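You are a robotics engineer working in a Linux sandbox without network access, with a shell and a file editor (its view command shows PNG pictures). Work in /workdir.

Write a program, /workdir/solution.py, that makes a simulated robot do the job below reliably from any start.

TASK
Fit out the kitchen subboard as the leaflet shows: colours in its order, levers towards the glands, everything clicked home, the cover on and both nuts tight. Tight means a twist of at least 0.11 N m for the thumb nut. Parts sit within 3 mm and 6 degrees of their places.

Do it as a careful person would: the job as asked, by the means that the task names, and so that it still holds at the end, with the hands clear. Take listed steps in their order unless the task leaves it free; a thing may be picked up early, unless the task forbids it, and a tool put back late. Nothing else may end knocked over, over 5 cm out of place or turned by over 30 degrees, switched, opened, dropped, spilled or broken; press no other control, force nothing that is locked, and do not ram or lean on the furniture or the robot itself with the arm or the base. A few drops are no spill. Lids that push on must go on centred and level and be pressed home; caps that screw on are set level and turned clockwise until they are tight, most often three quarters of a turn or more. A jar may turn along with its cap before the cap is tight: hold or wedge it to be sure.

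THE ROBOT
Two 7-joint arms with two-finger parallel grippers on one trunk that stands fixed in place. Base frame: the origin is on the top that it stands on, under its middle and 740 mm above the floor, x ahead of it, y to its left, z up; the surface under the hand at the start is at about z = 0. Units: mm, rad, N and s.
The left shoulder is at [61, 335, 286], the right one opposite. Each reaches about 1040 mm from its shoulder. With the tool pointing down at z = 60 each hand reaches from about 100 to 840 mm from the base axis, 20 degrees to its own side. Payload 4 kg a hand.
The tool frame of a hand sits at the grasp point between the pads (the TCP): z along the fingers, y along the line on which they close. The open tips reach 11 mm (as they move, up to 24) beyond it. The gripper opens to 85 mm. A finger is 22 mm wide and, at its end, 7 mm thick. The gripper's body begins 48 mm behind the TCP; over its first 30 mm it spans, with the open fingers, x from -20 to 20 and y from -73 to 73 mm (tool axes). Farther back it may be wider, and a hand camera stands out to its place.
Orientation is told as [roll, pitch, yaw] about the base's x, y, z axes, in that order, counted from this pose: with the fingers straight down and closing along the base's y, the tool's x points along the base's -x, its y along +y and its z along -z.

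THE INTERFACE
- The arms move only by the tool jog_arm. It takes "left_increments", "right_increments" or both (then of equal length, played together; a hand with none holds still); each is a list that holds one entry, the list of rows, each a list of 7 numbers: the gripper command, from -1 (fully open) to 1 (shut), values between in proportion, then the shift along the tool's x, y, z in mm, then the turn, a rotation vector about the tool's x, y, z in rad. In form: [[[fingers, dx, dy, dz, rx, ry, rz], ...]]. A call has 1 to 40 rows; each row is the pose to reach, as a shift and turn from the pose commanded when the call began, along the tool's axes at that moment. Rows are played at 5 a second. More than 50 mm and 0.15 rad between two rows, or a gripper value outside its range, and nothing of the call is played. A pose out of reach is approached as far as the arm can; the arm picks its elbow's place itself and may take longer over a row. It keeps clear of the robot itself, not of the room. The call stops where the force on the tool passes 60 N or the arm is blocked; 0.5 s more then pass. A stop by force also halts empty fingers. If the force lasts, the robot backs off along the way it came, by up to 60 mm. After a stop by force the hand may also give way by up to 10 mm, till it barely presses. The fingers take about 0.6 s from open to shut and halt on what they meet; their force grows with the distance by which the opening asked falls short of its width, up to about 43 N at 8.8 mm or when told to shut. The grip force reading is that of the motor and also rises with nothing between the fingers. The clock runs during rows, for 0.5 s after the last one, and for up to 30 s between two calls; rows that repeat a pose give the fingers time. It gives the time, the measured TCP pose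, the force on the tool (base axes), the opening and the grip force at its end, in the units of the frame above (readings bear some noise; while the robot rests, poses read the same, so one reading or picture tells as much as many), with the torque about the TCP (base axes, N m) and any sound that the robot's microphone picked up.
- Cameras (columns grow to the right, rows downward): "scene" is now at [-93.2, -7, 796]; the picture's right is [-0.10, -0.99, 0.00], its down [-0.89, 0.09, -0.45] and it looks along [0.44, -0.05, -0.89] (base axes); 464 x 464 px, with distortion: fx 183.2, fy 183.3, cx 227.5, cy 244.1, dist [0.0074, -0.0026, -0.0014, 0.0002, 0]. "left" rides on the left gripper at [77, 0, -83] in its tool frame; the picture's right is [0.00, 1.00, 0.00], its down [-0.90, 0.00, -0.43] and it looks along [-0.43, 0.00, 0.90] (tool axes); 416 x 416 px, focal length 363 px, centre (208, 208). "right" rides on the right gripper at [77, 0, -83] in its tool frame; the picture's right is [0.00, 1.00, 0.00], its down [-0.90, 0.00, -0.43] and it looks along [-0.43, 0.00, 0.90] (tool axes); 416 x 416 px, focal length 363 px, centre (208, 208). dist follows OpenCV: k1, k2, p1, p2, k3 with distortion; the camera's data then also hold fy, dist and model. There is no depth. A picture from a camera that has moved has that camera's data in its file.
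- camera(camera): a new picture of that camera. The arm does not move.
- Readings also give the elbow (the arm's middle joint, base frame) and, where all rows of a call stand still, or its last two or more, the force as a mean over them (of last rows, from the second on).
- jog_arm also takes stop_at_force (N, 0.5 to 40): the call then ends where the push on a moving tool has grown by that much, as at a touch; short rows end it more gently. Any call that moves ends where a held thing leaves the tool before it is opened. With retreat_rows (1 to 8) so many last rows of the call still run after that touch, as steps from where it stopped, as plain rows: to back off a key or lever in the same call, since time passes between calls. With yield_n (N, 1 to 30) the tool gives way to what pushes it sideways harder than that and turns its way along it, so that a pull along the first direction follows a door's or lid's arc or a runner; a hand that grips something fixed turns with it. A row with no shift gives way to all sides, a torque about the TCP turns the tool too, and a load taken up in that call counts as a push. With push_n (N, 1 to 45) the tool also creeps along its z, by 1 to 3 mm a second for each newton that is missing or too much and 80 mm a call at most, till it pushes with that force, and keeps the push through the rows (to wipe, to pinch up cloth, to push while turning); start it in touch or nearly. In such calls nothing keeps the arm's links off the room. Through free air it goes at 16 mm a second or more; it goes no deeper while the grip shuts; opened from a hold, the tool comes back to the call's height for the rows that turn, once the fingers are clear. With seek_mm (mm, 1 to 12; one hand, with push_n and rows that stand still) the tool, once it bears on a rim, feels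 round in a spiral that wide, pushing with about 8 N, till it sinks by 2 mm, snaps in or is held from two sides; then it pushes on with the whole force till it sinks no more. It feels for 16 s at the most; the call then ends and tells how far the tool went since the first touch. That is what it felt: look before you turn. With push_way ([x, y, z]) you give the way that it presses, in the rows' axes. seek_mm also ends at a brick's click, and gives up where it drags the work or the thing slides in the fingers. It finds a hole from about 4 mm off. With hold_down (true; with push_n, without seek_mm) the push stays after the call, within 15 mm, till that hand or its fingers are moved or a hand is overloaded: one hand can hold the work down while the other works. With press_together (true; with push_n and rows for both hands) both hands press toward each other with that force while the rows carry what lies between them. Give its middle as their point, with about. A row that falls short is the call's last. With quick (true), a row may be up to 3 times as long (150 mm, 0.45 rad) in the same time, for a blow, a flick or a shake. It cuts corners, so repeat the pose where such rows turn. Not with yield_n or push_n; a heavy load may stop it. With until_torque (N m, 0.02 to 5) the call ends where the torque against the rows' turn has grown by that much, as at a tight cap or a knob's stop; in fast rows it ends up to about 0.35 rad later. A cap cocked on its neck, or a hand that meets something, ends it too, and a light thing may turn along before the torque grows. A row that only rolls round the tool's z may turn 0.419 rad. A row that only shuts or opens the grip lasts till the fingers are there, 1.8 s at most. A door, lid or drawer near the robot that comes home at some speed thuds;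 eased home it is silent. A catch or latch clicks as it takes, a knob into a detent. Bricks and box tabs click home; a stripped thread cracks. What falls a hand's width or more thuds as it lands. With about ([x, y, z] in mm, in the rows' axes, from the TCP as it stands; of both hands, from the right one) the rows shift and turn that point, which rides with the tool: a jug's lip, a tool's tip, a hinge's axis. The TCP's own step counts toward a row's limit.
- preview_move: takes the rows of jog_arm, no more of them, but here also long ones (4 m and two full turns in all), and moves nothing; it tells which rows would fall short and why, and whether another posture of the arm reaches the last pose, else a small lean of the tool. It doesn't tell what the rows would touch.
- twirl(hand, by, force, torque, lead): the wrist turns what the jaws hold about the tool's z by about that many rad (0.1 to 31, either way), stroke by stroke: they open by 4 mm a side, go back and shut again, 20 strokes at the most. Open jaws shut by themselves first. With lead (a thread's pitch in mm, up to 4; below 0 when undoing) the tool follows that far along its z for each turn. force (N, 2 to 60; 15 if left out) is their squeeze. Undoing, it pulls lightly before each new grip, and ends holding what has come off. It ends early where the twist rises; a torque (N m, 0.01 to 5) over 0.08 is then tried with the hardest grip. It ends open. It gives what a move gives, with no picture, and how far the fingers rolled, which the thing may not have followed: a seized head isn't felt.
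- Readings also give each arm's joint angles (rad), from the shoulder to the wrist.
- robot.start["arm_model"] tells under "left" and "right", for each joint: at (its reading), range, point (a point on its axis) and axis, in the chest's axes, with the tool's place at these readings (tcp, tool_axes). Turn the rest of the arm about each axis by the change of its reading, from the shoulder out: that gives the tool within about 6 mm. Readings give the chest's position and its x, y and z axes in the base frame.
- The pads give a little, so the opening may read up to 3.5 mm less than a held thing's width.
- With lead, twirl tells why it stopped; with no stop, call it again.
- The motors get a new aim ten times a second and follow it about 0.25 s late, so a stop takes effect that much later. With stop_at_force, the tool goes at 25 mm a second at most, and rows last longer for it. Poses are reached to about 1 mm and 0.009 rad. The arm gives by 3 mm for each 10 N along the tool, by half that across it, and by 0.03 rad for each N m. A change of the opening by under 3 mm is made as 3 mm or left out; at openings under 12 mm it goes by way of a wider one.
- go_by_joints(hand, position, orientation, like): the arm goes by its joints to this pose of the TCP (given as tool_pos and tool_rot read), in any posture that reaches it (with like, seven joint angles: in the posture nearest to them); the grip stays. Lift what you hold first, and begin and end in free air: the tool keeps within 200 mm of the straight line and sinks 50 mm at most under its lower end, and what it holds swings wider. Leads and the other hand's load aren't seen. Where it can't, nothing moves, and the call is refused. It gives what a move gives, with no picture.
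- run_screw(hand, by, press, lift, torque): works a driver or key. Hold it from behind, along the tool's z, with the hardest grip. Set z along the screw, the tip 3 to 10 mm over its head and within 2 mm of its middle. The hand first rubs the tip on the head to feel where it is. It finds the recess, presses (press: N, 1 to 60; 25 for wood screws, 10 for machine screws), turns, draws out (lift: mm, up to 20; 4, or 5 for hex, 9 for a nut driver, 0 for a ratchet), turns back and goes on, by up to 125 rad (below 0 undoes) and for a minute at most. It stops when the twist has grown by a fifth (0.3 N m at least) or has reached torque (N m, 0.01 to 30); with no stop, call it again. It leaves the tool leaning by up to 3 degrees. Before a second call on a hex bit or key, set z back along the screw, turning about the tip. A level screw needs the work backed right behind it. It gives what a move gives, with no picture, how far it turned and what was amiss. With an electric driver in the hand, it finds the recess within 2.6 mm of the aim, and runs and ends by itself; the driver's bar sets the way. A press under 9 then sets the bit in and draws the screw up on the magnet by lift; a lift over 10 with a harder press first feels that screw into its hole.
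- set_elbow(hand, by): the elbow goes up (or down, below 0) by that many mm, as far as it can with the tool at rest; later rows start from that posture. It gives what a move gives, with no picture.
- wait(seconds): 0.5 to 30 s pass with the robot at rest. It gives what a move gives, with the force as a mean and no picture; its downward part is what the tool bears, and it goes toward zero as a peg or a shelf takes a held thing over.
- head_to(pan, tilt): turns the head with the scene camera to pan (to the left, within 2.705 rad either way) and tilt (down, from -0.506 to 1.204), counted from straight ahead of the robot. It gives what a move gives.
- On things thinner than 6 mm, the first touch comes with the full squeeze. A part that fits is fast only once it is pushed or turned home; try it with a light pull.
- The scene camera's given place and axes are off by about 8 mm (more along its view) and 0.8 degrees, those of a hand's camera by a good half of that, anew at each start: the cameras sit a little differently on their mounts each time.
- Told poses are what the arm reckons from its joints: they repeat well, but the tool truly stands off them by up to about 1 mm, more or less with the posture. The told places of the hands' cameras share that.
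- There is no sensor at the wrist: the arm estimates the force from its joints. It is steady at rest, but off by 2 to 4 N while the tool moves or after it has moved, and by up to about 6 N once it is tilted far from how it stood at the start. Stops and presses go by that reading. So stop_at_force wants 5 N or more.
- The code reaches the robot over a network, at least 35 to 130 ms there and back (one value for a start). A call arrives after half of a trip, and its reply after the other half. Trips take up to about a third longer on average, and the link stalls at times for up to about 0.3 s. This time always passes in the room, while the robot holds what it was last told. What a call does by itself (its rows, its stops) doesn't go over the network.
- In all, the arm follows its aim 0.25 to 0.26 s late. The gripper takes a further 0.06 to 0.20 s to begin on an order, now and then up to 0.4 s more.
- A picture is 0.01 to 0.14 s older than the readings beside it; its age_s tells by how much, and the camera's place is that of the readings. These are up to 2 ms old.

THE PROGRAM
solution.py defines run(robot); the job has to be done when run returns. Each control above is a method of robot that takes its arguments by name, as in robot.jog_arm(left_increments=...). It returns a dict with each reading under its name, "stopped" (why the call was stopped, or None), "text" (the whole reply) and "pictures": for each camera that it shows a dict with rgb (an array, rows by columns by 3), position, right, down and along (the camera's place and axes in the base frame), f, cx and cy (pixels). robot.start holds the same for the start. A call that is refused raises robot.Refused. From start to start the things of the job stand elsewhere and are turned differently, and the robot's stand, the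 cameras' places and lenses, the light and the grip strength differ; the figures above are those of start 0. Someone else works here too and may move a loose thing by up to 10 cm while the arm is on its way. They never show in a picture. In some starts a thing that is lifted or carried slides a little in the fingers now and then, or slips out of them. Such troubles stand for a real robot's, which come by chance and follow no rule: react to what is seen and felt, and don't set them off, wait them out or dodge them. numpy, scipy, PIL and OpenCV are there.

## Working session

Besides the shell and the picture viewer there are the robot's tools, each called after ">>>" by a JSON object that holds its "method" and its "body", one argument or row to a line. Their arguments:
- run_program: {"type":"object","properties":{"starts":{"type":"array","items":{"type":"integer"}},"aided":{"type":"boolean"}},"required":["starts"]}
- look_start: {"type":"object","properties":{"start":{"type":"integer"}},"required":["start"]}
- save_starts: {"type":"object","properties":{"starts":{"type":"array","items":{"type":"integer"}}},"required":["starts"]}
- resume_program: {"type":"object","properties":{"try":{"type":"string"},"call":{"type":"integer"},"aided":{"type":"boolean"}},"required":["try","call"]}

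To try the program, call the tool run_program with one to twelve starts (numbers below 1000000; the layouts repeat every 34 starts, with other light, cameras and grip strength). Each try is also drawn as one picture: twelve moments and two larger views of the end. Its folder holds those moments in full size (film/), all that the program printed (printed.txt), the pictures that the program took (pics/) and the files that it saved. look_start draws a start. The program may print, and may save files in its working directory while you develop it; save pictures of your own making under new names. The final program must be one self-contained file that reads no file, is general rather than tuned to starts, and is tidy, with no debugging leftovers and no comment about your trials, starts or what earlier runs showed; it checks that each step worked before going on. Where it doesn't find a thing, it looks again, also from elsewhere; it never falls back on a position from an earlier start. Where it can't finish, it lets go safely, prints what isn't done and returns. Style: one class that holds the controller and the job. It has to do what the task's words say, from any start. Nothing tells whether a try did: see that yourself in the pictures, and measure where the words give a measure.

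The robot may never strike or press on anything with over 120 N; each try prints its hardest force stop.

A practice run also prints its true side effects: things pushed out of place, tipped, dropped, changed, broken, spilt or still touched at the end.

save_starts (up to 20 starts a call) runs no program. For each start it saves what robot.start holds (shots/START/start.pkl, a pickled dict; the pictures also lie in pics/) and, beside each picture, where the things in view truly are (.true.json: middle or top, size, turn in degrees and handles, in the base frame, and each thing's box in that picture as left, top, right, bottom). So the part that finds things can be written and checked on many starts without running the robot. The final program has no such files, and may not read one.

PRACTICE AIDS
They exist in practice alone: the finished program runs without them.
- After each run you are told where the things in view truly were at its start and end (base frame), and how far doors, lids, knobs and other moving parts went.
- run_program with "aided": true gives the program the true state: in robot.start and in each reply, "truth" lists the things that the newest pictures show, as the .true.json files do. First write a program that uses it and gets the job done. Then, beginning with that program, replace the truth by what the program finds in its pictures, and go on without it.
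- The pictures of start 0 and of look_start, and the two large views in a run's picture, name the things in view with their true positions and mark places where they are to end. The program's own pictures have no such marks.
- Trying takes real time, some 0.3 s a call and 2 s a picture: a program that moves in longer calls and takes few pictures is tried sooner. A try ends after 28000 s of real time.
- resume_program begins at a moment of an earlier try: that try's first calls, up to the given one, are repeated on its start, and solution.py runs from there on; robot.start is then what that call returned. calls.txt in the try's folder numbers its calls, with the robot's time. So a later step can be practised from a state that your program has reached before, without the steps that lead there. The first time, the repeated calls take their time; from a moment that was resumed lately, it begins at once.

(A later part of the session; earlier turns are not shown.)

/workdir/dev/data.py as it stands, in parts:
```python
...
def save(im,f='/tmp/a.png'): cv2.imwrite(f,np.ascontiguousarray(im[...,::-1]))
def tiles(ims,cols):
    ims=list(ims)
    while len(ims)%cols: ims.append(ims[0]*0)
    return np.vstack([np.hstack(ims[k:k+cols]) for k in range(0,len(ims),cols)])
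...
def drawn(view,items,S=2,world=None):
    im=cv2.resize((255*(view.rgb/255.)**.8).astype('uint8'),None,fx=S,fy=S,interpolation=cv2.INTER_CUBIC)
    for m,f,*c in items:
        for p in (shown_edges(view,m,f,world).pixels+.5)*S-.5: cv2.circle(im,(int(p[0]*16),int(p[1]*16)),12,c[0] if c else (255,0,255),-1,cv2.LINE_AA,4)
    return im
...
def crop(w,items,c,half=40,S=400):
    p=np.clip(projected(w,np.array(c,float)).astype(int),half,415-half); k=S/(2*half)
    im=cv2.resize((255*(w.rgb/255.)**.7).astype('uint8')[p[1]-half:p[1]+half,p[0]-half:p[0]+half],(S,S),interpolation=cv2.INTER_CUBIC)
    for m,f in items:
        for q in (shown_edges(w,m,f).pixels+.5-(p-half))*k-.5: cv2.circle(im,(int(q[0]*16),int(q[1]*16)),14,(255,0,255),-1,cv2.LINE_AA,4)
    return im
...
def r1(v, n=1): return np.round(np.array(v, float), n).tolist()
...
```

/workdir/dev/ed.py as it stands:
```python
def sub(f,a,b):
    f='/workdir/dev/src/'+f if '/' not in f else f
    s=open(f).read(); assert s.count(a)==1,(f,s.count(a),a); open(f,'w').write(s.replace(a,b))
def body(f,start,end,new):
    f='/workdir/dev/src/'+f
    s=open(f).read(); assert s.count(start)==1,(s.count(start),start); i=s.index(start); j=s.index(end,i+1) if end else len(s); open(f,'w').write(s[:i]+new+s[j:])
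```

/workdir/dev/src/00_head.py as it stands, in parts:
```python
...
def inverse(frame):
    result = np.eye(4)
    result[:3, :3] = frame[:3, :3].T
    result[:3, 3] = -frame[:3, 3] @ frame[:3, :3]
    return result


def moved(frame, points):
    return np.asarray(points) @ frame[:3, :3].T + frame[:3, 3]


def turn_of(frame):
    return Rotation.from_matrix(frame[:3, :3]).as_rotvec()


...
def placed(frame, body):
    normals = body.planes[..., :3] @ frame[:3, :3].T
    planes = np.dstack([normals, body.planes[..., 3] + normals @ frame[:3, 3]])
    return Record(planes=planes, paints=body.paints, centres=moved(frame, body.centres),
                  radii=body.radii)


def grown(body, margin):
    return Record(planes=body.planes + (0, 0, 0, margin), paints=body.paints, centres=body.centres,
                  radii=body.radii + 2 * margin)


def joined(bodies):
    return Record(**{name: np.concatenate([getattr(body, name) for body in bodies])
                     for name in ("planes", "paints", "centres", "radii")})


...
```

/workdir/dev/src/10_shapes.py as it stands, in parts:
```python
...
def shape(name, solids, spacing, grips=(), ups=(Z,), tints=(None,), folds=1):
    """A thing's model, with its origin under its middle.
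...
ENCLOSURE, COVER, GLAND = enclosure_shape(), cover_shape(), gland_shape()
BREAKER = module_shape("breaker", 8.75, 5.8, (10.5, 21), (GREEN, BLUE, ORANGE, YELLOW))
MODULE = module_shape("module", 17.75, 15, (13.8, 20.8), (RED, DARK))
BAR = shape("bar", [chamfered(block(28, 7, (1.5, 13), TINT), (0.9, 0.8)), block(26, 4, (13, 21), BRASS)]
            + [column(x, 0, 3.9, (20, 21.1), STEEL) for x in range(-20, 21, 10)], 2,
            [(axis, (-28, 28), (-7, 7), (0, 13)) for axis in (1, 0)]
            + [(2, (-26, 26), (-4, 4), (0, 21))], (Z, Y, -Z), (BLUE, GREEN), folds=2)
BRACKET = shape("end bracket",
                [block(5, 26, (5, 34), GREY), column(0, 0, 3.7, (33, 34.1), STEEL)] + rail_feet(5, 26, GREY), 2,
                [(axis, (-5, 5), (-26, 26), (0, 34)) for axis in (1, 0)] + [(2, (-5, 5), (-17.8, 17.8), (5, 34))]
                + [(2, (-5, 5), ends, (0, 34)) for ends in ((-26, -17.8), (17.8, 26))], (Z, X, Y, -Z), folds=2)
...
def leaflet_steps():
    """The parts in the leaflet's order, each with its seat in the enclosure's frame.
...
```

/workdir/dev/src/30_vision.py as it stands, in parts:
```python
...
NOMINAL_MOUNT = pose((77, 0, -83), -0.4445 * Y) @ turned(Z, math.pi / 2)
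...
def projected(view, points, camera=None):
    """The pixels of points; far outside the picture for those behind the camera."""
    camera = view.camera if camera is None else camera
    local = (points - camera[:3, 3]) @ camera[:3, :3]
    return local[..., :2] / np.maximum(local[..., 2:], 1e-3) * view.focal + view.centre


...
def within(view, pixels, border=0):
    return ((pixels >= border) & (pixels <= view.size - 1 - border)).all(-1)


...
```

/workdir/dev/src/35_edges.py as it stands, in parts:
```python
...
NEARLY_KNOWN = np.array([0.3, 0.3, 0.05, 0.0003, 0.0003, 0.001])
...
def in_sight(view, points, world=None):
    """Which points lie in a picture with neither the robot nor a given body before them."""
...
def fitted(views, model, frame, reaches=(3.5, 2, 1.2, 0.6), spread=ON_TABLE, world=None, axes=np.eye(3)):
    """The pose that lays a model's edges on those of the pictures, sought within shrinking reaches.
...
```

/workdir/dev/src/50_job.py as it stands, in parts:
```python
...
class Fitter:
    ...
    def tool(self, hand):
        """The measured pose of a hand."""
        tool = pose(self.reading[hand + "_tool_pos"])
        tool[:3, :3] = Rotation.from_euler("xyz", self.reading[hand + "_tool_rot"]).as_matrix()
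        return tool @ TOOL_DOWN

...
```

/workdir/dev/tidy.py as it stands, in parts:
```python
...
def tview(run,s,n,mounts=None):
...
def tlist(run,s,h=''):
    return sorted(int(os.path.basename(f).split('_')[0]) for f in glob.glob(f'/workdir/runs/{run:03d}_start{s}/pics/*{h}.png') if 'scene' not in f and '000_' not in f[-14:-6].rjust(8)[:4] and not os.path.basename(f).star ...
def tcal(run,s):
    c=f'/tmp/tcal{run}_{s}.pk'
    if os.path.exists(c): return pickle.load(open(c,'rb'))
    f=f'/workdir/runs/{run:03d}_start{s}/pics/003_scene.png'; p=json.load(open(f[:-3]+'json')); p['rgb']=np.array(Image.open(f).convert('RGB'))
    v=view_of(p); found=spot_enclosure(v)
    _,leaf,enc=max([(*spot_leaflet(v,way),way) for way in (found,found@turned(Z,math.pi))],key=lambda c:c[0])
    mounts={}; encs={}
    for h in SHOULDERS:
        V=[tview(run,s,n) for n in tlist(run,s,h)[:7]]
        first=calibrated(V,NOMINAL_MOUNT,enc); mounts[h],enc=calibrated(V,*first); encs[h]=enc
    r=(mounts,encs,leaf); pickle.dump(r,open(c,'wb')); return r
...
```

```bash
cd /workdir/dev; export OMP_NUM_THREADS=1; cat > endcheck.py <<'E'
exec(open('/workdir/dev/tidy.py').read())
run=int(sys.argv[1]); ims=[]
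def flat(w,enc,z,x0,x1,y0,y1,k=1.6):
    xs,ys=np.arange(x0,x1,1/k),np.arange(y1,y0,-1/k)
    P=moved(enc,np.dstack([*np.meshgrid(xs,ys),np.full((len(ys),len(xs)),z)]))
    return cv2.remap((255*(w.rgb/255.)**.8).astype('uint8'),np.float32(projected(w,P)),None,cv2.INTER_CUBIC)
for s in map(int,sys.argv[2:]):
    m,e,l=tcal(run,s); enc=e['left']; L=tlist(run,s)
    g=np.mean([moved(enc@st.seat,GLAND.middle) for st in leaflet_steps() if st.shape is GLAND],0)
    pick=None
    for n in L[::-1][:90]:
        w=tview(run,s,n,m); p=projected(w,g)
        if np.linalg.norm(p-w.centre)<9: pick=n; break
    before=L[L.index(pick)-1]
    last=cv2.resize(np.array(Image.open(sorted(glob.glob(f'/workdir/runs/{run:03d}_start{s}/film/*.png'))[-1]).convert('RGB')),(330,330),interpolation=cv2.INTER_AREA)
    row=[cv2.resize(tview(run,s,n,m).rgb,(330,330),interpolation=cv2.INTER_AREA) for n in (pick,L[-1])]+[last]
    row=np.hstack(row); cv2.putText(row,f'{s}',(4,20),0,.7,(255,255,0),2); ims.append(row)
save(tiles(ims,2))
E
python3 endcheck.py 32 28 29 30 31 32 33 225 230
```

```text
Traceback (most recent call last):
  File "/workdir/dev/endcheck.py", line 14, in <module>
    before=L[L.index(pick)-1]
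             ~~~~~~~^^^^^^
ValueError: None is not in list
```

View /tmp/a.png

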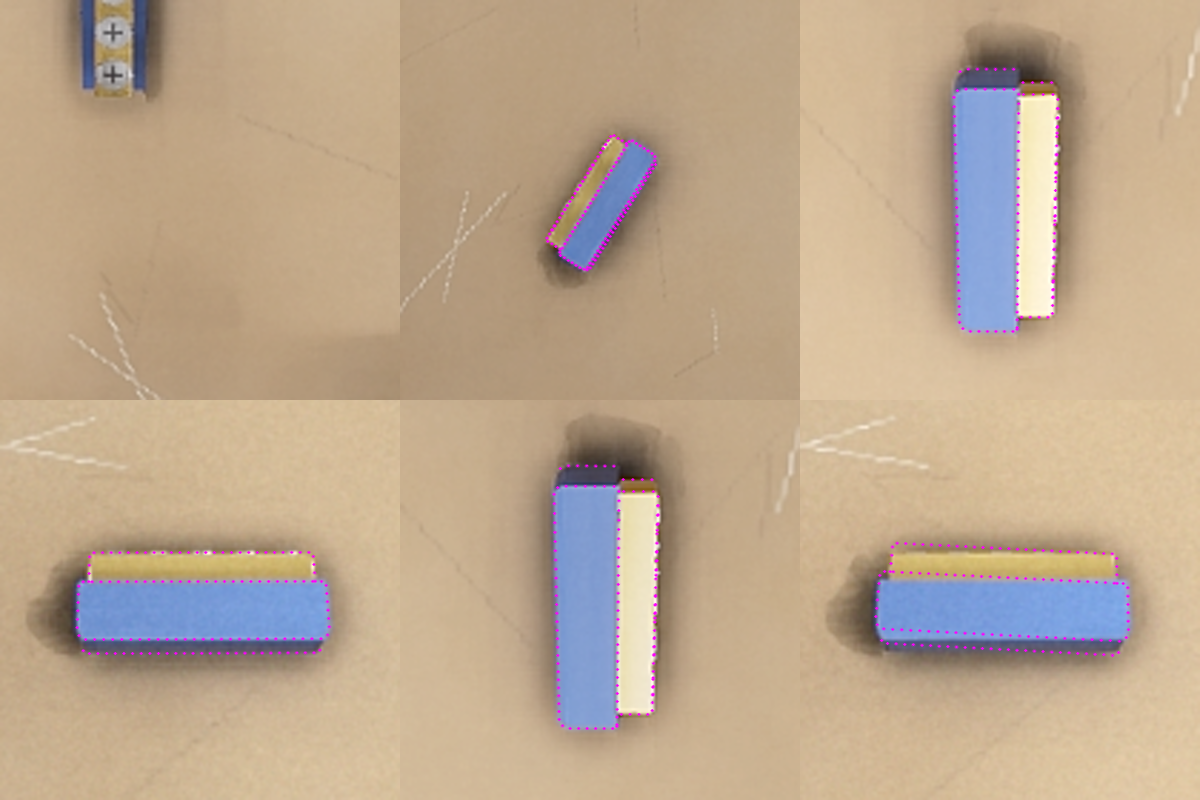

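```bash
cd /workdir/dev; export OMP_NUM_THREADS=1; python3 - <<'E'
from ed import *
sub('/workdir/dev/endcheck.py','''    pick=None
    for n in L[::-1][:90]:
        w=tview(run,s,n,m); p=projected(w,g)
        if np.linalg.norm(p-w.centre)<9: pick=n; break
    before=L[L.index(pick)-1]
''','''    d={}
    for n in L[::-1][:70]:
        w=tview(run,s,n,m); d[n]=np.linalg.norm(projected(w,g)-w.centre)
    pick=min(d,key=d.get); print(s,pick,round(d[pick]))
''')
E
python3 endcheck.py 32 28 29 30 31 32 33 225 230
```

```text
28 656 10
29 646 4
30 704 7Traceback (most recent call last):
  File "/workdir/dev/endcheck.py", line 8, in <module>
    m,e,l=tcal(run,s); enc=e['left']; L=tlist(run,s)
          ~~~~^^^^^^^
  File "<string>", line 19, in tcal
FileNotFoundError: [Errno 2] No such file or directory: '/workdir/runs/032_start31/pics/003_scene.json'
```

```bash
cd /workdir/dev; export OMP_NUM_THREADS=1; ls ../runs/032_start31/pics | grep scene; head -5 ../runs/032_start31/calls.txt; sed -i "s#f=f'/workdir/runs/{run:03d}_start{s}/pics/003_scene.png'#f=sorted(glob.glob(f'/workdir/runs/{run:03d}_start{s}/pics/*_scene.png'))[-1]#" tidy.py; python3 endcheck.py 32 28 29 30 31 32 33 225 230
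```

```text
000_scene.json
000_scene.png
004_scene.json
004_scene.png
1 2.6 s jog_arm
2 5.2 s jog_arm
3 5.2 s camera
4 10.9 s go_by_joints
5 15.7 s go_by_joints
28 656 10
29 646 4
30 704 7
31 628 2
32 668 12
33 810 2
225 660 6
230 1010 7
```

View /tmp/a.png

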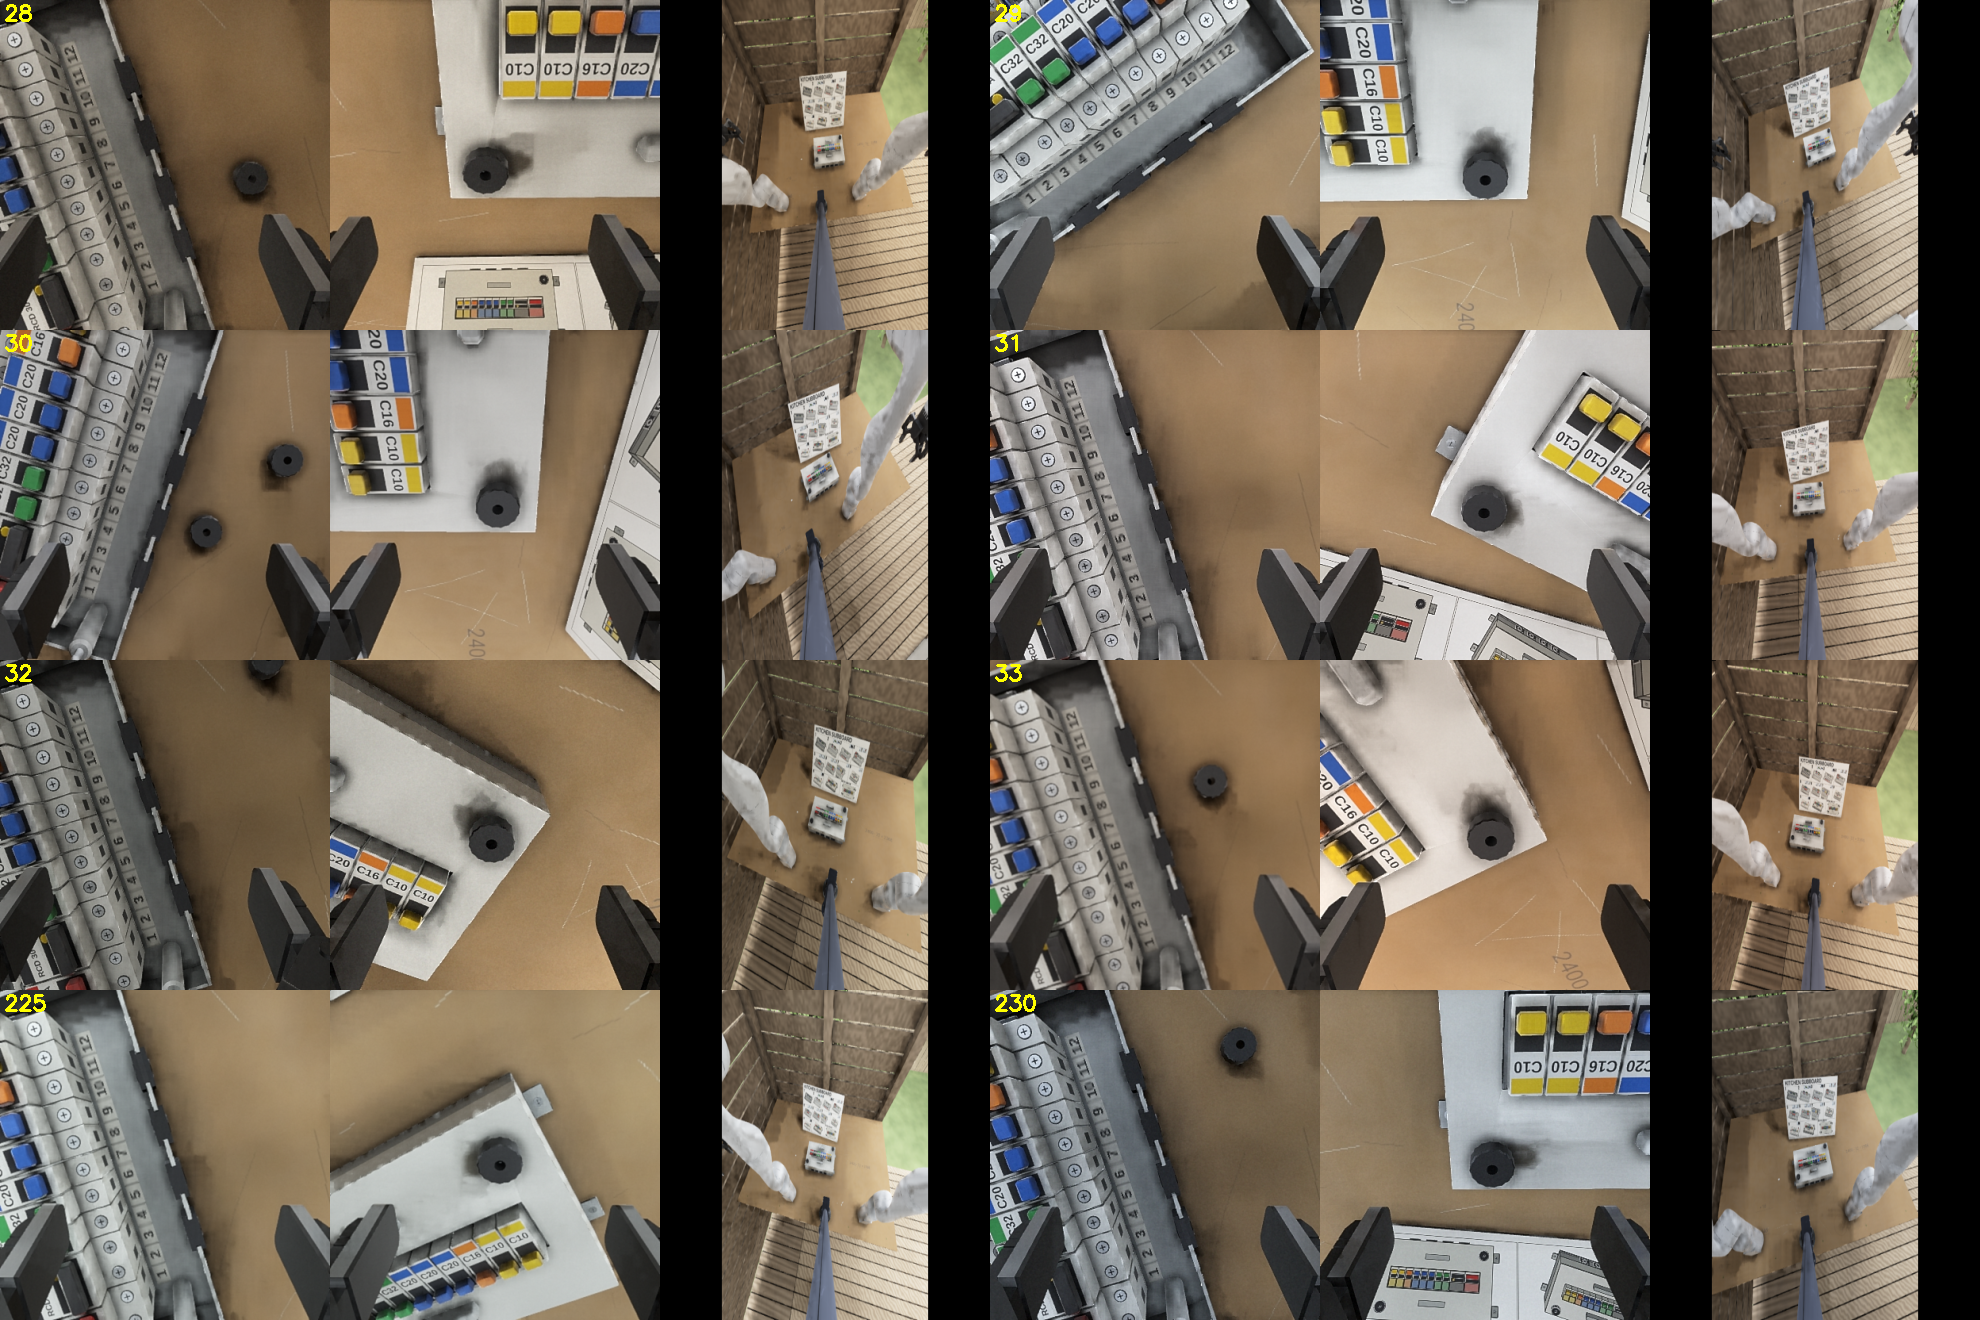

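```bash
cd /workdir/dev; export OMP_NUM_THREADS=1; cat > endcheck2.py <<'E'
exec(open('/workdir/dev/tidy.py').read())
run=int(sys.argv[1]); ims=[]
for s in map(int,sys.argv[2:]):
    m,e,l=tcal(run,s); enc=e['left']; L=tlist(run,s); steps=leaflet_steps()
    g=np.mean([moved(enc@st.seat,GLAND.middle) for st in steps if st.shape is GLAND],0)
    V={n:tview(run,s,n,m) for n in L[::-1][:110]}
    pick=min(list(V)[:70],key=lambda n:np.linalg.norm(projected(V[n],g)-V[n].centre))
    world=joined([placed(enc,ENCLOSURE.body)]+[placed(enc@st.seat,st.shape.body) for st in steps if st.shape in (MODULE,BREAKER)])
    row=[]
    for st in [st for st in steps if st.shape in (BAR,BRACKET)]:
        fr=enc@st.seat; top=st.shape.outline[st.shape.outline[:,2]>st.shape.high[2]-1]; P=moved(fr,top)+Z
        c=moved(fr,st.shape.middle)
        cand=[n for n in V if n<=pick and in_sight(V[n],P,world).mean()>(.85 if st.shape is BAR else .45) and within(V[n],projected(V[n],c),30)]
        if cand:
            n=max(cand); w=V[n]; half=int(min(200,45*363/math.dist(w.camera[:3,3],c)))
            im=crop(w,[(st.shape,fr)],c,half,300); cv2.putText(im,f'{s} pic{n}/{pick}',(4,20),0,.6,(255,255,0),2)
        else: im=np.zeros((300,300,3),'uint8')
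        row.append(im)
    ims.append(np.hstack(row))
save(tiles(ims,2))
E
python3 endcheck2.py 32 28 29 30 31 32 33 225 230 && echo ok
```

```text
ok
```

View /tmp/a.png

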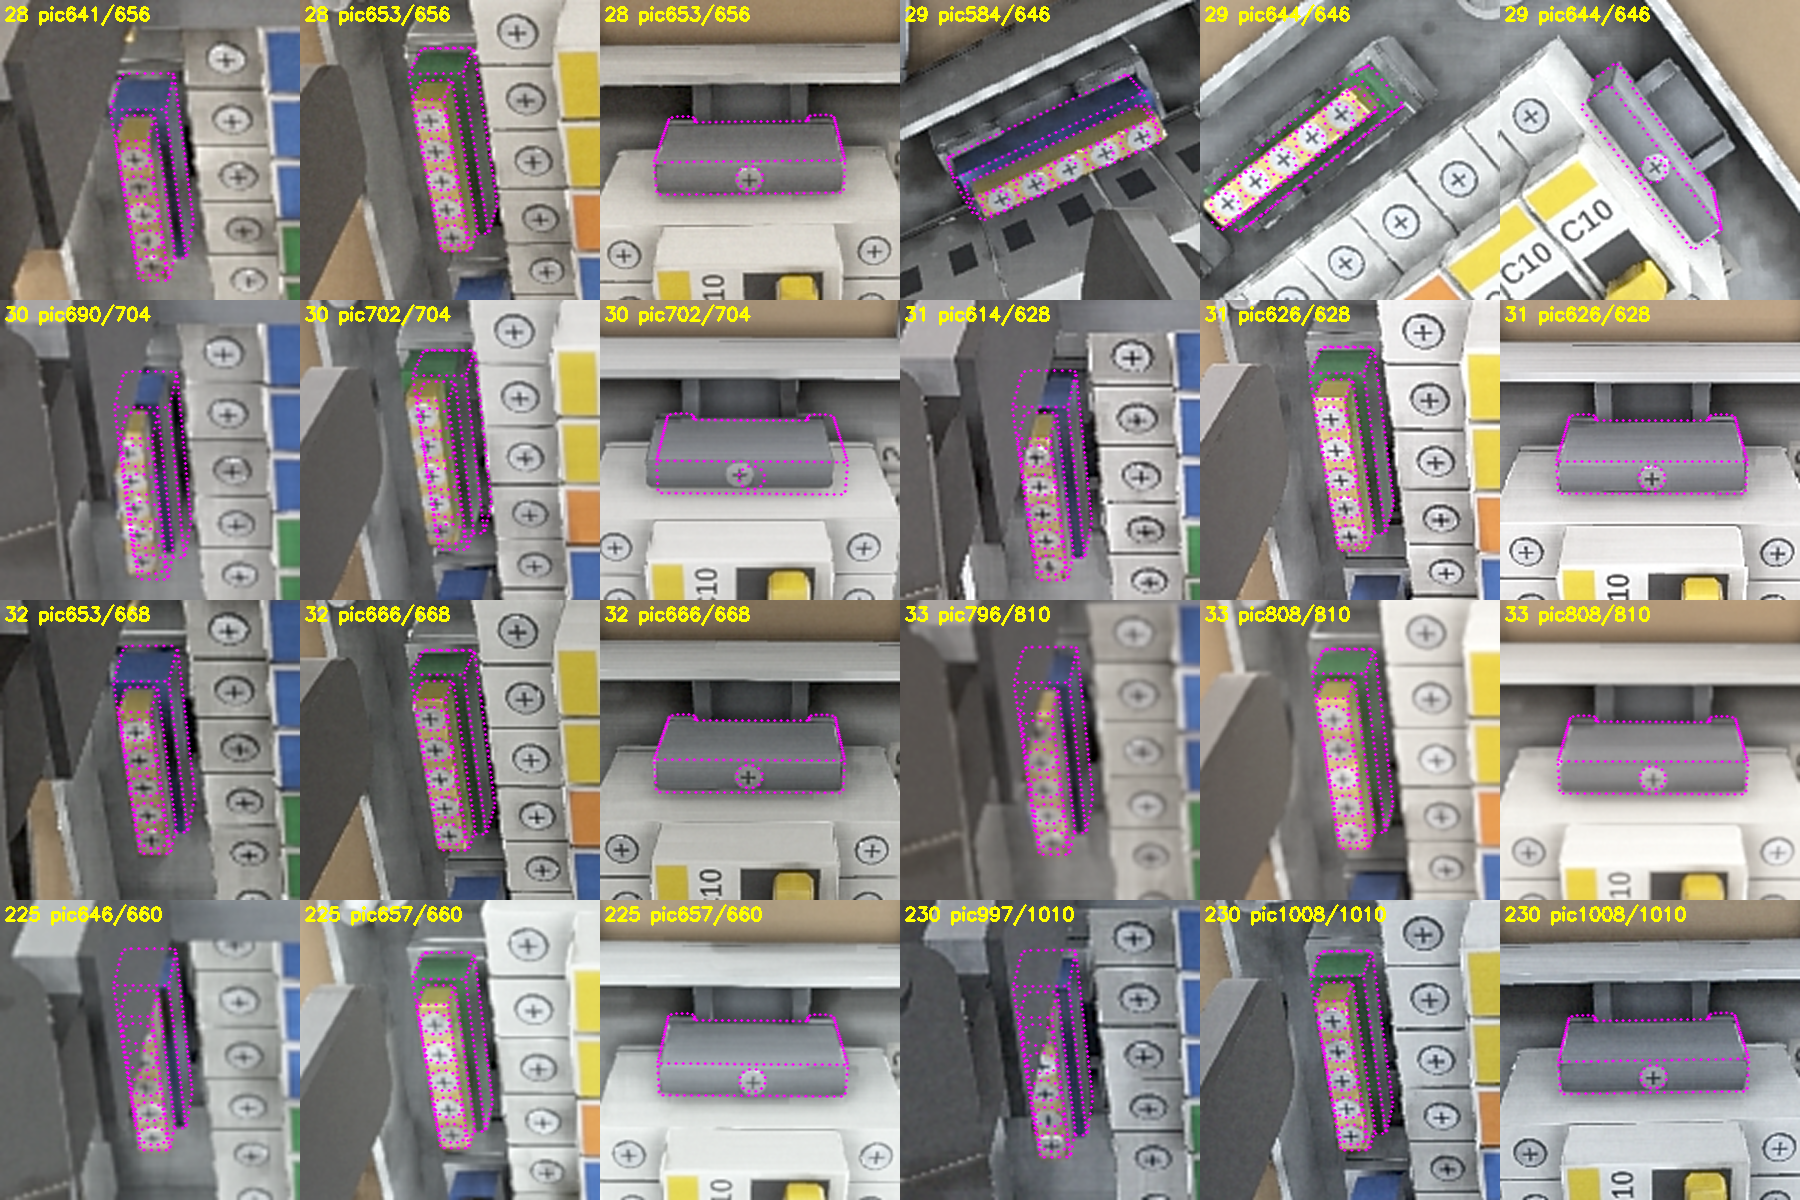

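```bash
cd /workdir/dev; export OMP_NUM_THREADS=1; python3 - <<'E'
exec(open('/workdir/dev/tidy.py').read())
for s in (30,230,33):
    m,e,l=tcal(32,s); print(s,[ (h,r1(e[h][:3,3],2)) for h in e], [(h,r1((inverse(NOMINAL_MOUNT)@m[h])[:3,3]), r1(np.degrees(turn_of(inverse(NOMINAL_MOUNT)@m[h])),2)) for h in m])
m,e,l=tcal(32,30); enc=e['left']; w=tview(32,30,702,m); print(w.hand)
steps=leaflet_steps(); world=joined([placed(enc@st.seat,st.shape.body) for st in steps if st.shape in (MODULE,BREAKER)])
fr=fitted([w],ENCLOSURE,enc,(4,2.5,1.5,1,.6),NEARLY_KNOWN,grown(world,1.5)); print(r1((inverse(enc)@fr)[:3,3],2))
a=drawn(w,[(ENCLOSURE,enc)],2,world)
b=drawn(w,[(ENCLOSURE,fr)]+[(st.shape,fr@st.seat,(0,255,255)) for st in steps if st.shape in (BAR,BRACKET)],2,world)
save(np.hstack([a,b]))
print(tlist(32,230)[:110])
E
```

```text
30 [('left', [325.88, -199.77, -0.15]), ('right', [328.4, -200.35, -1.47])] [('left', [-1.3, -2.7, 0.8], [-0.08, -0.06, 0.74]), ('right', [-0.6, 1.0, -3.8], [0.22, -0.34, -0.24])]
230 [('left', [326.83, -98.83, -0.28]), ('right', [327.95, -100.29, -2.66])] [('left', [-3.2, -1.4, -3.9], [-0.55, 0.07, 0.22]), ('right', [3.0, 1.7, -0.7], [-0.2, 0.01, 0.03])]
33 [('left', [327.46, 99.41, -0.47]), ('right', [326.17, 100.76, -0.62])] [('left', [-0.6, 0.1, -4.5], [-0.26, 0.02, -0.07]), ('right', [-3.4, -0.8, 7.3], [-0.17, -0.11, -0.51])]
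right
[1.06, 0.18, -0.03]
[7, 10, 12, 15, 17, 20, 23, 30, 33, 36, 38, 41, 44, 46, 49, 52, 55, 59, 61, 64, 66, 69, 71, 75, 78, 80, 83, 85, 90, 92, 97, 100, 104, 108, 118, 122, 127, 136, 140, 143, 146, 152, 160, 169, 176, 184, 203, 205, 209, 213, 215, 223, 231, 239, 247, 255, 273, 275, 279, 282, 284, 292, 299, 307, 315, 324, 342, 344, 348, 352, 354, 361, 368, 378, 381, 383, 386, 390, 395, 403, 407, 410, 413, 420, 428, 435, 447, 450, 454, 457, 459, 468, 470, 475, 478, 480, 488, 495, 503, 511, 520, 535, 539, 543, 545, 552, 558, 566, 577, 580]
```

View /tmp/a.png

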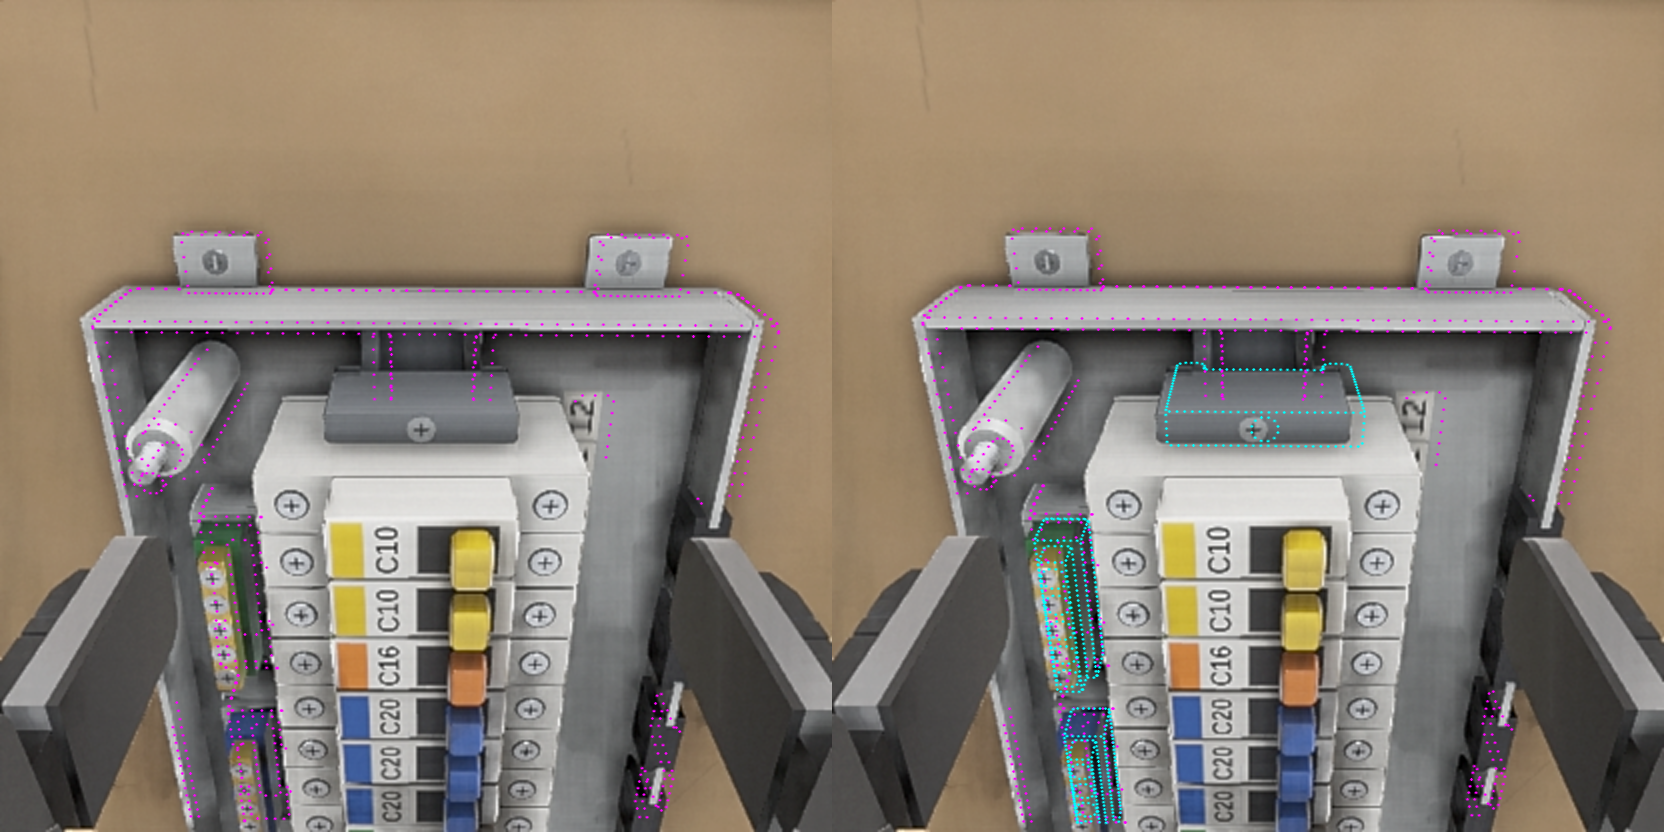

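```bash
cd /workdir/dev; cat src/35_edges.py
```

```text
OPPONENTS = np.float32([[1, 1, 1], [3, -3, 0], [1.2, 1.2, -2.4]]) / 3
EDGE_BINS = 8
NO_ROBOT = np.full((1, 1), np.inf)
# How readily a fitted pose may shift along and turn about three axes.
ON_TABLE = np.array([10, 10, 0.1, 0.0005, 0.0005, 0.2])
TUMBLED = np.array([10, 10, 10, 0.2, 0.2, 0.2])
SEATED = np.array([1, 1, 1, 0.02, 0.02, 0.02])
HELD_FAST = np.array([0.03, 1, 0.15, 0.001, 0.001, 0.001])
SLIDING = np.array([1, 1, 0.15, 0.001, 0.001, 0.03])
NEARLY_KNOWN = np.array([0.3, 0.3, 0.05, 0.0003, 0.0003, 0.001])


def depth_map(view, body, margin):
    """The distance to a body at each pixel, in steps of four pixels."""
    columns, rows = (np.arange(1.5, side, 4) for side in view.size)
    rays = rays_through(view, grid(rows, columns)[:, ::-1])
    depth = np.float32(cast(body, view.camera[:3, 3], rays, margin)[0]).reshape(len(rows), -1)
    return cv2.resize(depth, tuple(view.size.tolist()), interpolation=cv2.INTER_NEAREST)


def gradients(view):
    """How clear an edge runs through each pixel, from 0 to 1, and twice the angle of its normal."""
    image = cv2.GaussianBlur(view.colours, (0, 0), 0.7)
    dx, dy = (cv2.Sobel(image, cv2.CV_32F, k, 1 - k, scale=1 / 8) for k in (1, 0))
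    xx, xy, yy = (dx * dx).sum(2), (dx * dy).sum(2), (dy * dy).sum(2)
    strength = np.sqrt(np.hypot(xx - yy, 2 * xy)) / (image[..., 0] + 30)
    return np.clip((strength - 0.012) / 0.05, 0, 1), np.arctan2(2 * xy, xx - yy)


def edge_responses(view, spread):
    """For each edge direction, how well an edge of it shows within some pixels; from 0 to 1."""
    strength, double = gradients(view)
    disc = cv2.getStructuringElement(cv2.MORPH_ELLIPSE, (2 * spread + 1,) * 2)
    return np.dstack([cv2.dilate(strength * np.maximum(np.cos(double - math.tau * k / EDGE_BINS), 0) ** 2, disc)
                      for k in range(EDGE_BINS)])


def edge_bin(normals):
    return np.round(np.arctan2(normals[..., 1], normals[..., 0]) * EDGE_BINS / math.pi).astype(int) % EDGE_BINS


def in_sight(view, points, world=None):
    """Which points lie in a picture with neither the robot nor a given body before them."""
    pixels, rays = projected(view, points), points - view.camera[:3, 3]
    ranges = np.linalg.norm(rays, axis=1)
    seen = within(view, pixels, 4) & (ranges < looked_up(view.robot, pixels))
    if world is not None:
        rays = rays[seen] / ranges[seen, None]
        seen[seen] = cast(world, view.camera[:3, 3], rays, 1.0)[0] > ranges[seen] - 4
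    return seen


def shown_edges(view, model, frame, world=None):
    """The points of a model that make edges in a view, with their pixels and the edges' normals."""
    camera = inverse(frame) @ view.camera
    points, ways = model.edges
    rays = points - camera[:3, 3]
    ranges = np.linalg.norm(rays, axis=1)
    seen = cast(model.body, camera[:3, 3], rays / ranges[:, None], -0.02)[0] > ranges - 0.3
    seen[seen] = in_sight(view, moved(frame, points[seen]), world)
    points, ways, pixels = points[seen], ways[seen], projected(view, points[seen], camera)
    along = projected(view, points + ways, camera) - pixels
    lengths = np.linalg.norm(along, axis=1)
    normals = along[:, ::-1] * (-1, 1) / (lengths[:, None] + 1e-9)
    rays = [rays_through(view, pixels + 0.2 * side * normals, camera) for side in SIDES]
    (near, paint, facing), (far, other_paint, other_facing) = (cast(model.body, camera[:3, 3], ray) for ray in rays)
    step = abs(((rays[0] * near[:, None] - rays[1] * far[:, None]) * facing).sum(1))
    shown = (paint != other_paint) | ((facing * other_facing).sum(1) < 0.8) | (step > 1.5) | model.photographed
    shown &= (lengths * ranges[seen] > 0.35 * view.focal[0]) & ~looked_up(view.washed_out, pixels)
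    outward = (far > 1e5).astype(int) - (near > 1e5)
    return Record(points=points[shown], ways=ways[shown], pixels=pixels[shown], normals=normals[shown],
                  outward=outward[shown])


def matched_edges(view, model, frame, radius, world=None):
    """A model's edges in a view, each with the place and weight of the nearest edge of the picture."""
    edges = shown_edges(view, model, frame, world)
    if not len(edges.points):
        edges.offsets = edges.lines = edges.weights = np.zeros(0)
        return edges
    steps = np.arange(-radius - 1, radius + 1.01, 0.25)
    across = edges.pixels[:, None] + steps[:, None] * edges.normals[:, None]
    along = edges.normals[:, None, ::-1] * (-1, 1)
    before, middle, after = (cv2.remap(view.colours, np.float32(across + k * along), None, cv2.INTER_CUBIC)
                             for k in (-1.5, 0, 1.5))
    profile = (before + middle + after) / 3
    slope = np.linalg.norm(profile[:, 4:] - profile[:, :-4], axis=2)
    aslant = np.linalg.norm(after - before, axis=2)[:, 2:-2] / 3
    contrast = (slope - aslant) / (profile[:, 2:-2, 0] + 30)
    steps = steps[2:-2]
    peaks = (slope[:, 1:-1] >= slope[:, :-2]) & (slope[:, 1:-1] > slope[:, 2:])
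    merit = peaks * np.sqrt(np.clip(contrast[:, 1:-1], 0, 0.4)) * np.exp(-(steps[1:-1] / radius) ** 2)
    best, rows = merit.argmax(1) + 1, np.arange(len(merit))
    left, top, right = (slope[rows, best + k] for k in (-1, 0, 1))
    edges.offsets = steps[best] + np.clip((left - right) / np.minimum(left - 2 * top + right, -1e-6), -1, 1) / 8
    edges.lines = (edges.pixels * edges.normals).sum(1) + edges.offsets
    edges.weights = (merit.max(1) > 0) * np.clip((contrast[rows, best] - 0.02) / 0.08, 0, 1)
    return edges


def edge_errors(view, edges, frame, centre):
    """The errors of matched edges in pixels, and their slopes as the model and as the camera move."""
    points = moved(frame, edges.points)
    local = moved(inverse(view.camera), points)
    errors = (projected(view, points) * edges.normals).sum(1) - edges.lines
    flat = edges.normals * view.focal / local[:, 2:]
    slope = np.c_[flat, -(flat * local[:, :2]).sum(1) / local[:, 2]]
    outer = slope @ view.camera[:3, :3].T
    return errors, np.c_[outer, np.cross(points - centre, outer)], -np.c_[slope, np.cross(local, slope)]


def robust_step(errors, slopes, weights, scale, spread, so_far):
    """The change that best cancels errors, heedless of outliers and within an expected spread."""
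    step, prior = np.zeros(len(spread)), 1 / np.square(spread)
    for _ in range(4):
        trust = weights / (1 + ((errors + slopes @ step) / scale) ** 2)
        step = -np.linalg.solve(slopes.T @ (slopes * trust[:, None]) + np.diag(prior),
                                slopes.T @ (trust * errors) + prior * so_far)
    return step


def nudged(frame, centre, step):
    """A pose shifted, and turned about a point."""
    return pose(centre + step[:3], step[3:]) @ pose(-centre) @ frame


def fitted(views, model, frame, reaches=(3.5, 2, 1.2, 0.6), spread=ON_TABLE, world=None, axes=np.eye(3)):
    """The pose that lays a model's edges on those of the pictures, sought within shrinking reaches.

    spread: how readily it may shift along and turn about the given axes.
    """
    basis, so_far = np.kron(np.eye(2), axes), np.zeros(6)
    for reach in reaches:
        centre, parts = moved(frame, model.middle), []
        for view in views:
            radius = round(max(1.5, reach * view.focal[0] / math.dist(view.camera[:3, 3], centre)) * 2) / 2
            edges = matched_edges(view, model, frame, radius, world)
            parts.append((*edge_errors(view, edges, frame, centre)[:2], edges.weights,
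                          np.full(len(edges.points), 0.3 * radius)))
        errors, slopes, weights, scales = map(np.concatenate, zip(*parts))
        step = robust_step(errors, slopes @ basis, weights, scales, spread, so_far)
        frame, so_far = nudged(frame, centre, basis @ step), so_far + step
    return frame


def support(edges):
    """The share of matched edges that the picture shows in their places."""
    return (edges.weights * np.exp(-(edges.offsets / 0.9) ** 2)).sum() / max(len(edges.points), 1)


def best_nearby(views, model, frame, shifts, turns, axes=np.eye(3), world=None):
    """Of a pose's neighbours in the plane of the first two axes, the one whose edges show best."""
    plane = pose(moved(frame, model.middle))
    plane[:3, :3] = axes
    places = grid(shifts, shifts, turns)
    scores = np.zeros(len(places))
    for view in views:
        edges = shown_edges(view, model, frame, world)
        some = slice(None, None, len(edges.points) // 200 + 1)
        pixels = laid_out(view, moved(inverse(plane) @ frame, edges.points[some]), places, plane)
        scores += looked_up(edge_responses(view, 1), pixels, edge_bin(edges.normals[some])).sum(1)
    return plane @ on_table(places[scores.argmax()]) @ inverse(plane) @ frame


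def photographed(view, model, frame, world):
    """A model whose edges are those that a close view really shows on it, printed ones included.

    Marks on its steep faces are left out: they are mostly shadows, which change as it is carried.
    """
    camera, (strength, double) = inverse(frame) @ view.camera, gradients(view)
    pixels = np.argwhere(strength > 0.3)[:, ::-1]
    ranges, _, facing = cast(model.body, camera[:3, 3], rays_through(view, pixels, camera), 0.5)
    on_edge = cdist(pixels, shown_edges(view, model, frame).pixels).min(1, initial=np.inf) < 5
    lasting = (ranges < 1e5) & (on_edge | (facing @ frame[2, :3] > 0.5))
    some = np.random.default_rng(0).permutation(np.nonzero(lasting)[0])[:1500]
    pixels, ranges = pixels[some], ranges[some, None]
    angles = looked_up(double, pixels) / 2
    points, beside = (camera[:3, 3] + ranges * rays_through(view, spots, camera)
                      for spots in (pixels, pixels + np.c_[-np.sin(angles), np.cos(angles)]))
    ways = (beside - points) / np.linalg.norm(beside - points, axis=1)[:, None]
    looks = Record(**vars(model) | {"edges": (points, ways), "photographed": True})
    edges = matched_edges(view, looks, frame, 1.5, world)
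    sharp = edges.weights > 0.3
    ranges = np.linalg.norm(edges.points - camera[:3, 3], axis=1)[:, None]
    points = camera[:3, 3] + ranges * rays_through(view, edges.pixels + edges.offsets[:, None] * edges.normals, camera)
    looks.edges = points[sharp], edges.ways[sharp]
    return looks


def found_in_fingers(view, looks, frame, world):
    """The pose of a photographed thing, which may have turned between the fingers since, or slid; most likely down."""
    def evidence(guess):
        edges = matched_edges(view, looks, guess, 2, world)
        aside = math.dist(moved(guess @ inverse(frame), view.tool[:3, 3])[:2], view.tool[:2, 3])
        return (edges.weights * np.exp(-edges.offsets ** 2)) @ (0.1 + edges.normals[:, 1] ** 2) * 0.95 ** aside

    axes = view.tool[:3, [2, 0, 1]]
    guesses = [pose(-drop * axes[:, :2] @ axes[2, :2]) @ frame for drop in (0, 2, 4, 6, 8)]
    for reach, turn in ((4, 0.08), (9, 0.18)):
        shifts, turns = np.linspace(-reach, reach, 25), np.linspace(-turn, turn, 15)
        guesses.append(best_nearby([view], looks, frame, shifts, turns, axes, world))
    slid = max((fitted([view], looks, guess, (1.2, 0.8, 0.5), SLIDING, world, axes) for guess in guesses), key=evidence)
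    return slid if evidence(slid) > 1.25 * evidence(frame) + 5 else frame


def calibrated(views, mount, enclosure):
    """A hand camera's mount and the enclosure's pose from several views; None if too few show it."""
    matches = []
    for view in views:
        frame = best_nearby([view], ENCLOSURE, enclosure, np.arange(-26, 27, 2), np.radians(np.arange(-5, 6)))
        frame = fitted([view], ENCLOSURE, frame, (4, 3, 2, 1), np.array([10, 10, 10, 0.02, 0.02, 0.05]))
        edges = matched_edges(view, ENCLOSURE, frame, 1.5)
        if support(edges) > 0.4 and len(edges.points) > 150:
            matches.append((view, edges))
    if len(matches) < 4:
        return None
    spread = np.r_[30, 30, 10, 0.003, 0.003, 0.1, [6] * 3, [0.012] * 3,
                   ([0.3] * 3 + [0.001] * 3) * len(matches)]
    so_far, weights = np.zeros(len(spread)), np.concatenate([edges.weights for _, edges in matches]) / 4
    for scale in (20, 5, 1, 0.5, 0.5):
        errors, slopes = [], []
        for k, (view, edges) in enumerate(matches):
            own = slice(12 + 6 * k, 18 + 6 * k)
            view.camera = view.tool @ mount @ pose(*so_far[own].reshape(2, 3))
            error, by_model, by_camera = edge_errors(view, edges, enclosure, enclosure[:3, 3])
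            slope = np.c_[by_model, by_camera, np.zeros((len(error), len(spread) - 12))]
            slope[:, own] = by_camera
            errors.append(error)
            slopes.append(slope)
        step = robust_step(np.concatenate(errors), np.vstack(slopes), weights, scale, spread, so_far)
        enclosure = nudged(enclosure, enclosure[:3, 3], step[:6])
        mount, so_far = mount @ pose(step[6:9], step[9:12]), so_far + step
    return mount, enclosure
```

```bash
cd /workdir/dev; export OMP_NUM_THREADS=1; python3 - <<'E'
exec(open('/workdir/dev/tidy.py').read())
m,e,l=tcal(32,230); ims=[]
for n in (152,160,169,176,184,223,231,239,292,299,361,368,378,420,428,435):
    w=tview(32,230,n,m)
    im=drawn(w,[(ENCLOSURE,e['right'])],2)[::1,::1]; im=cv2.resize(im,(500,500),interpolation=cv2.INTER_AREA)
    cv2.putText(im,f'{n} {w.hand} {r1(w.tool[:3,3],0)}',(4,20),0,.6,(255,255,0),2); ims.append(im)
save(tiles(ims,4))
E
```

```text
(no output)
```

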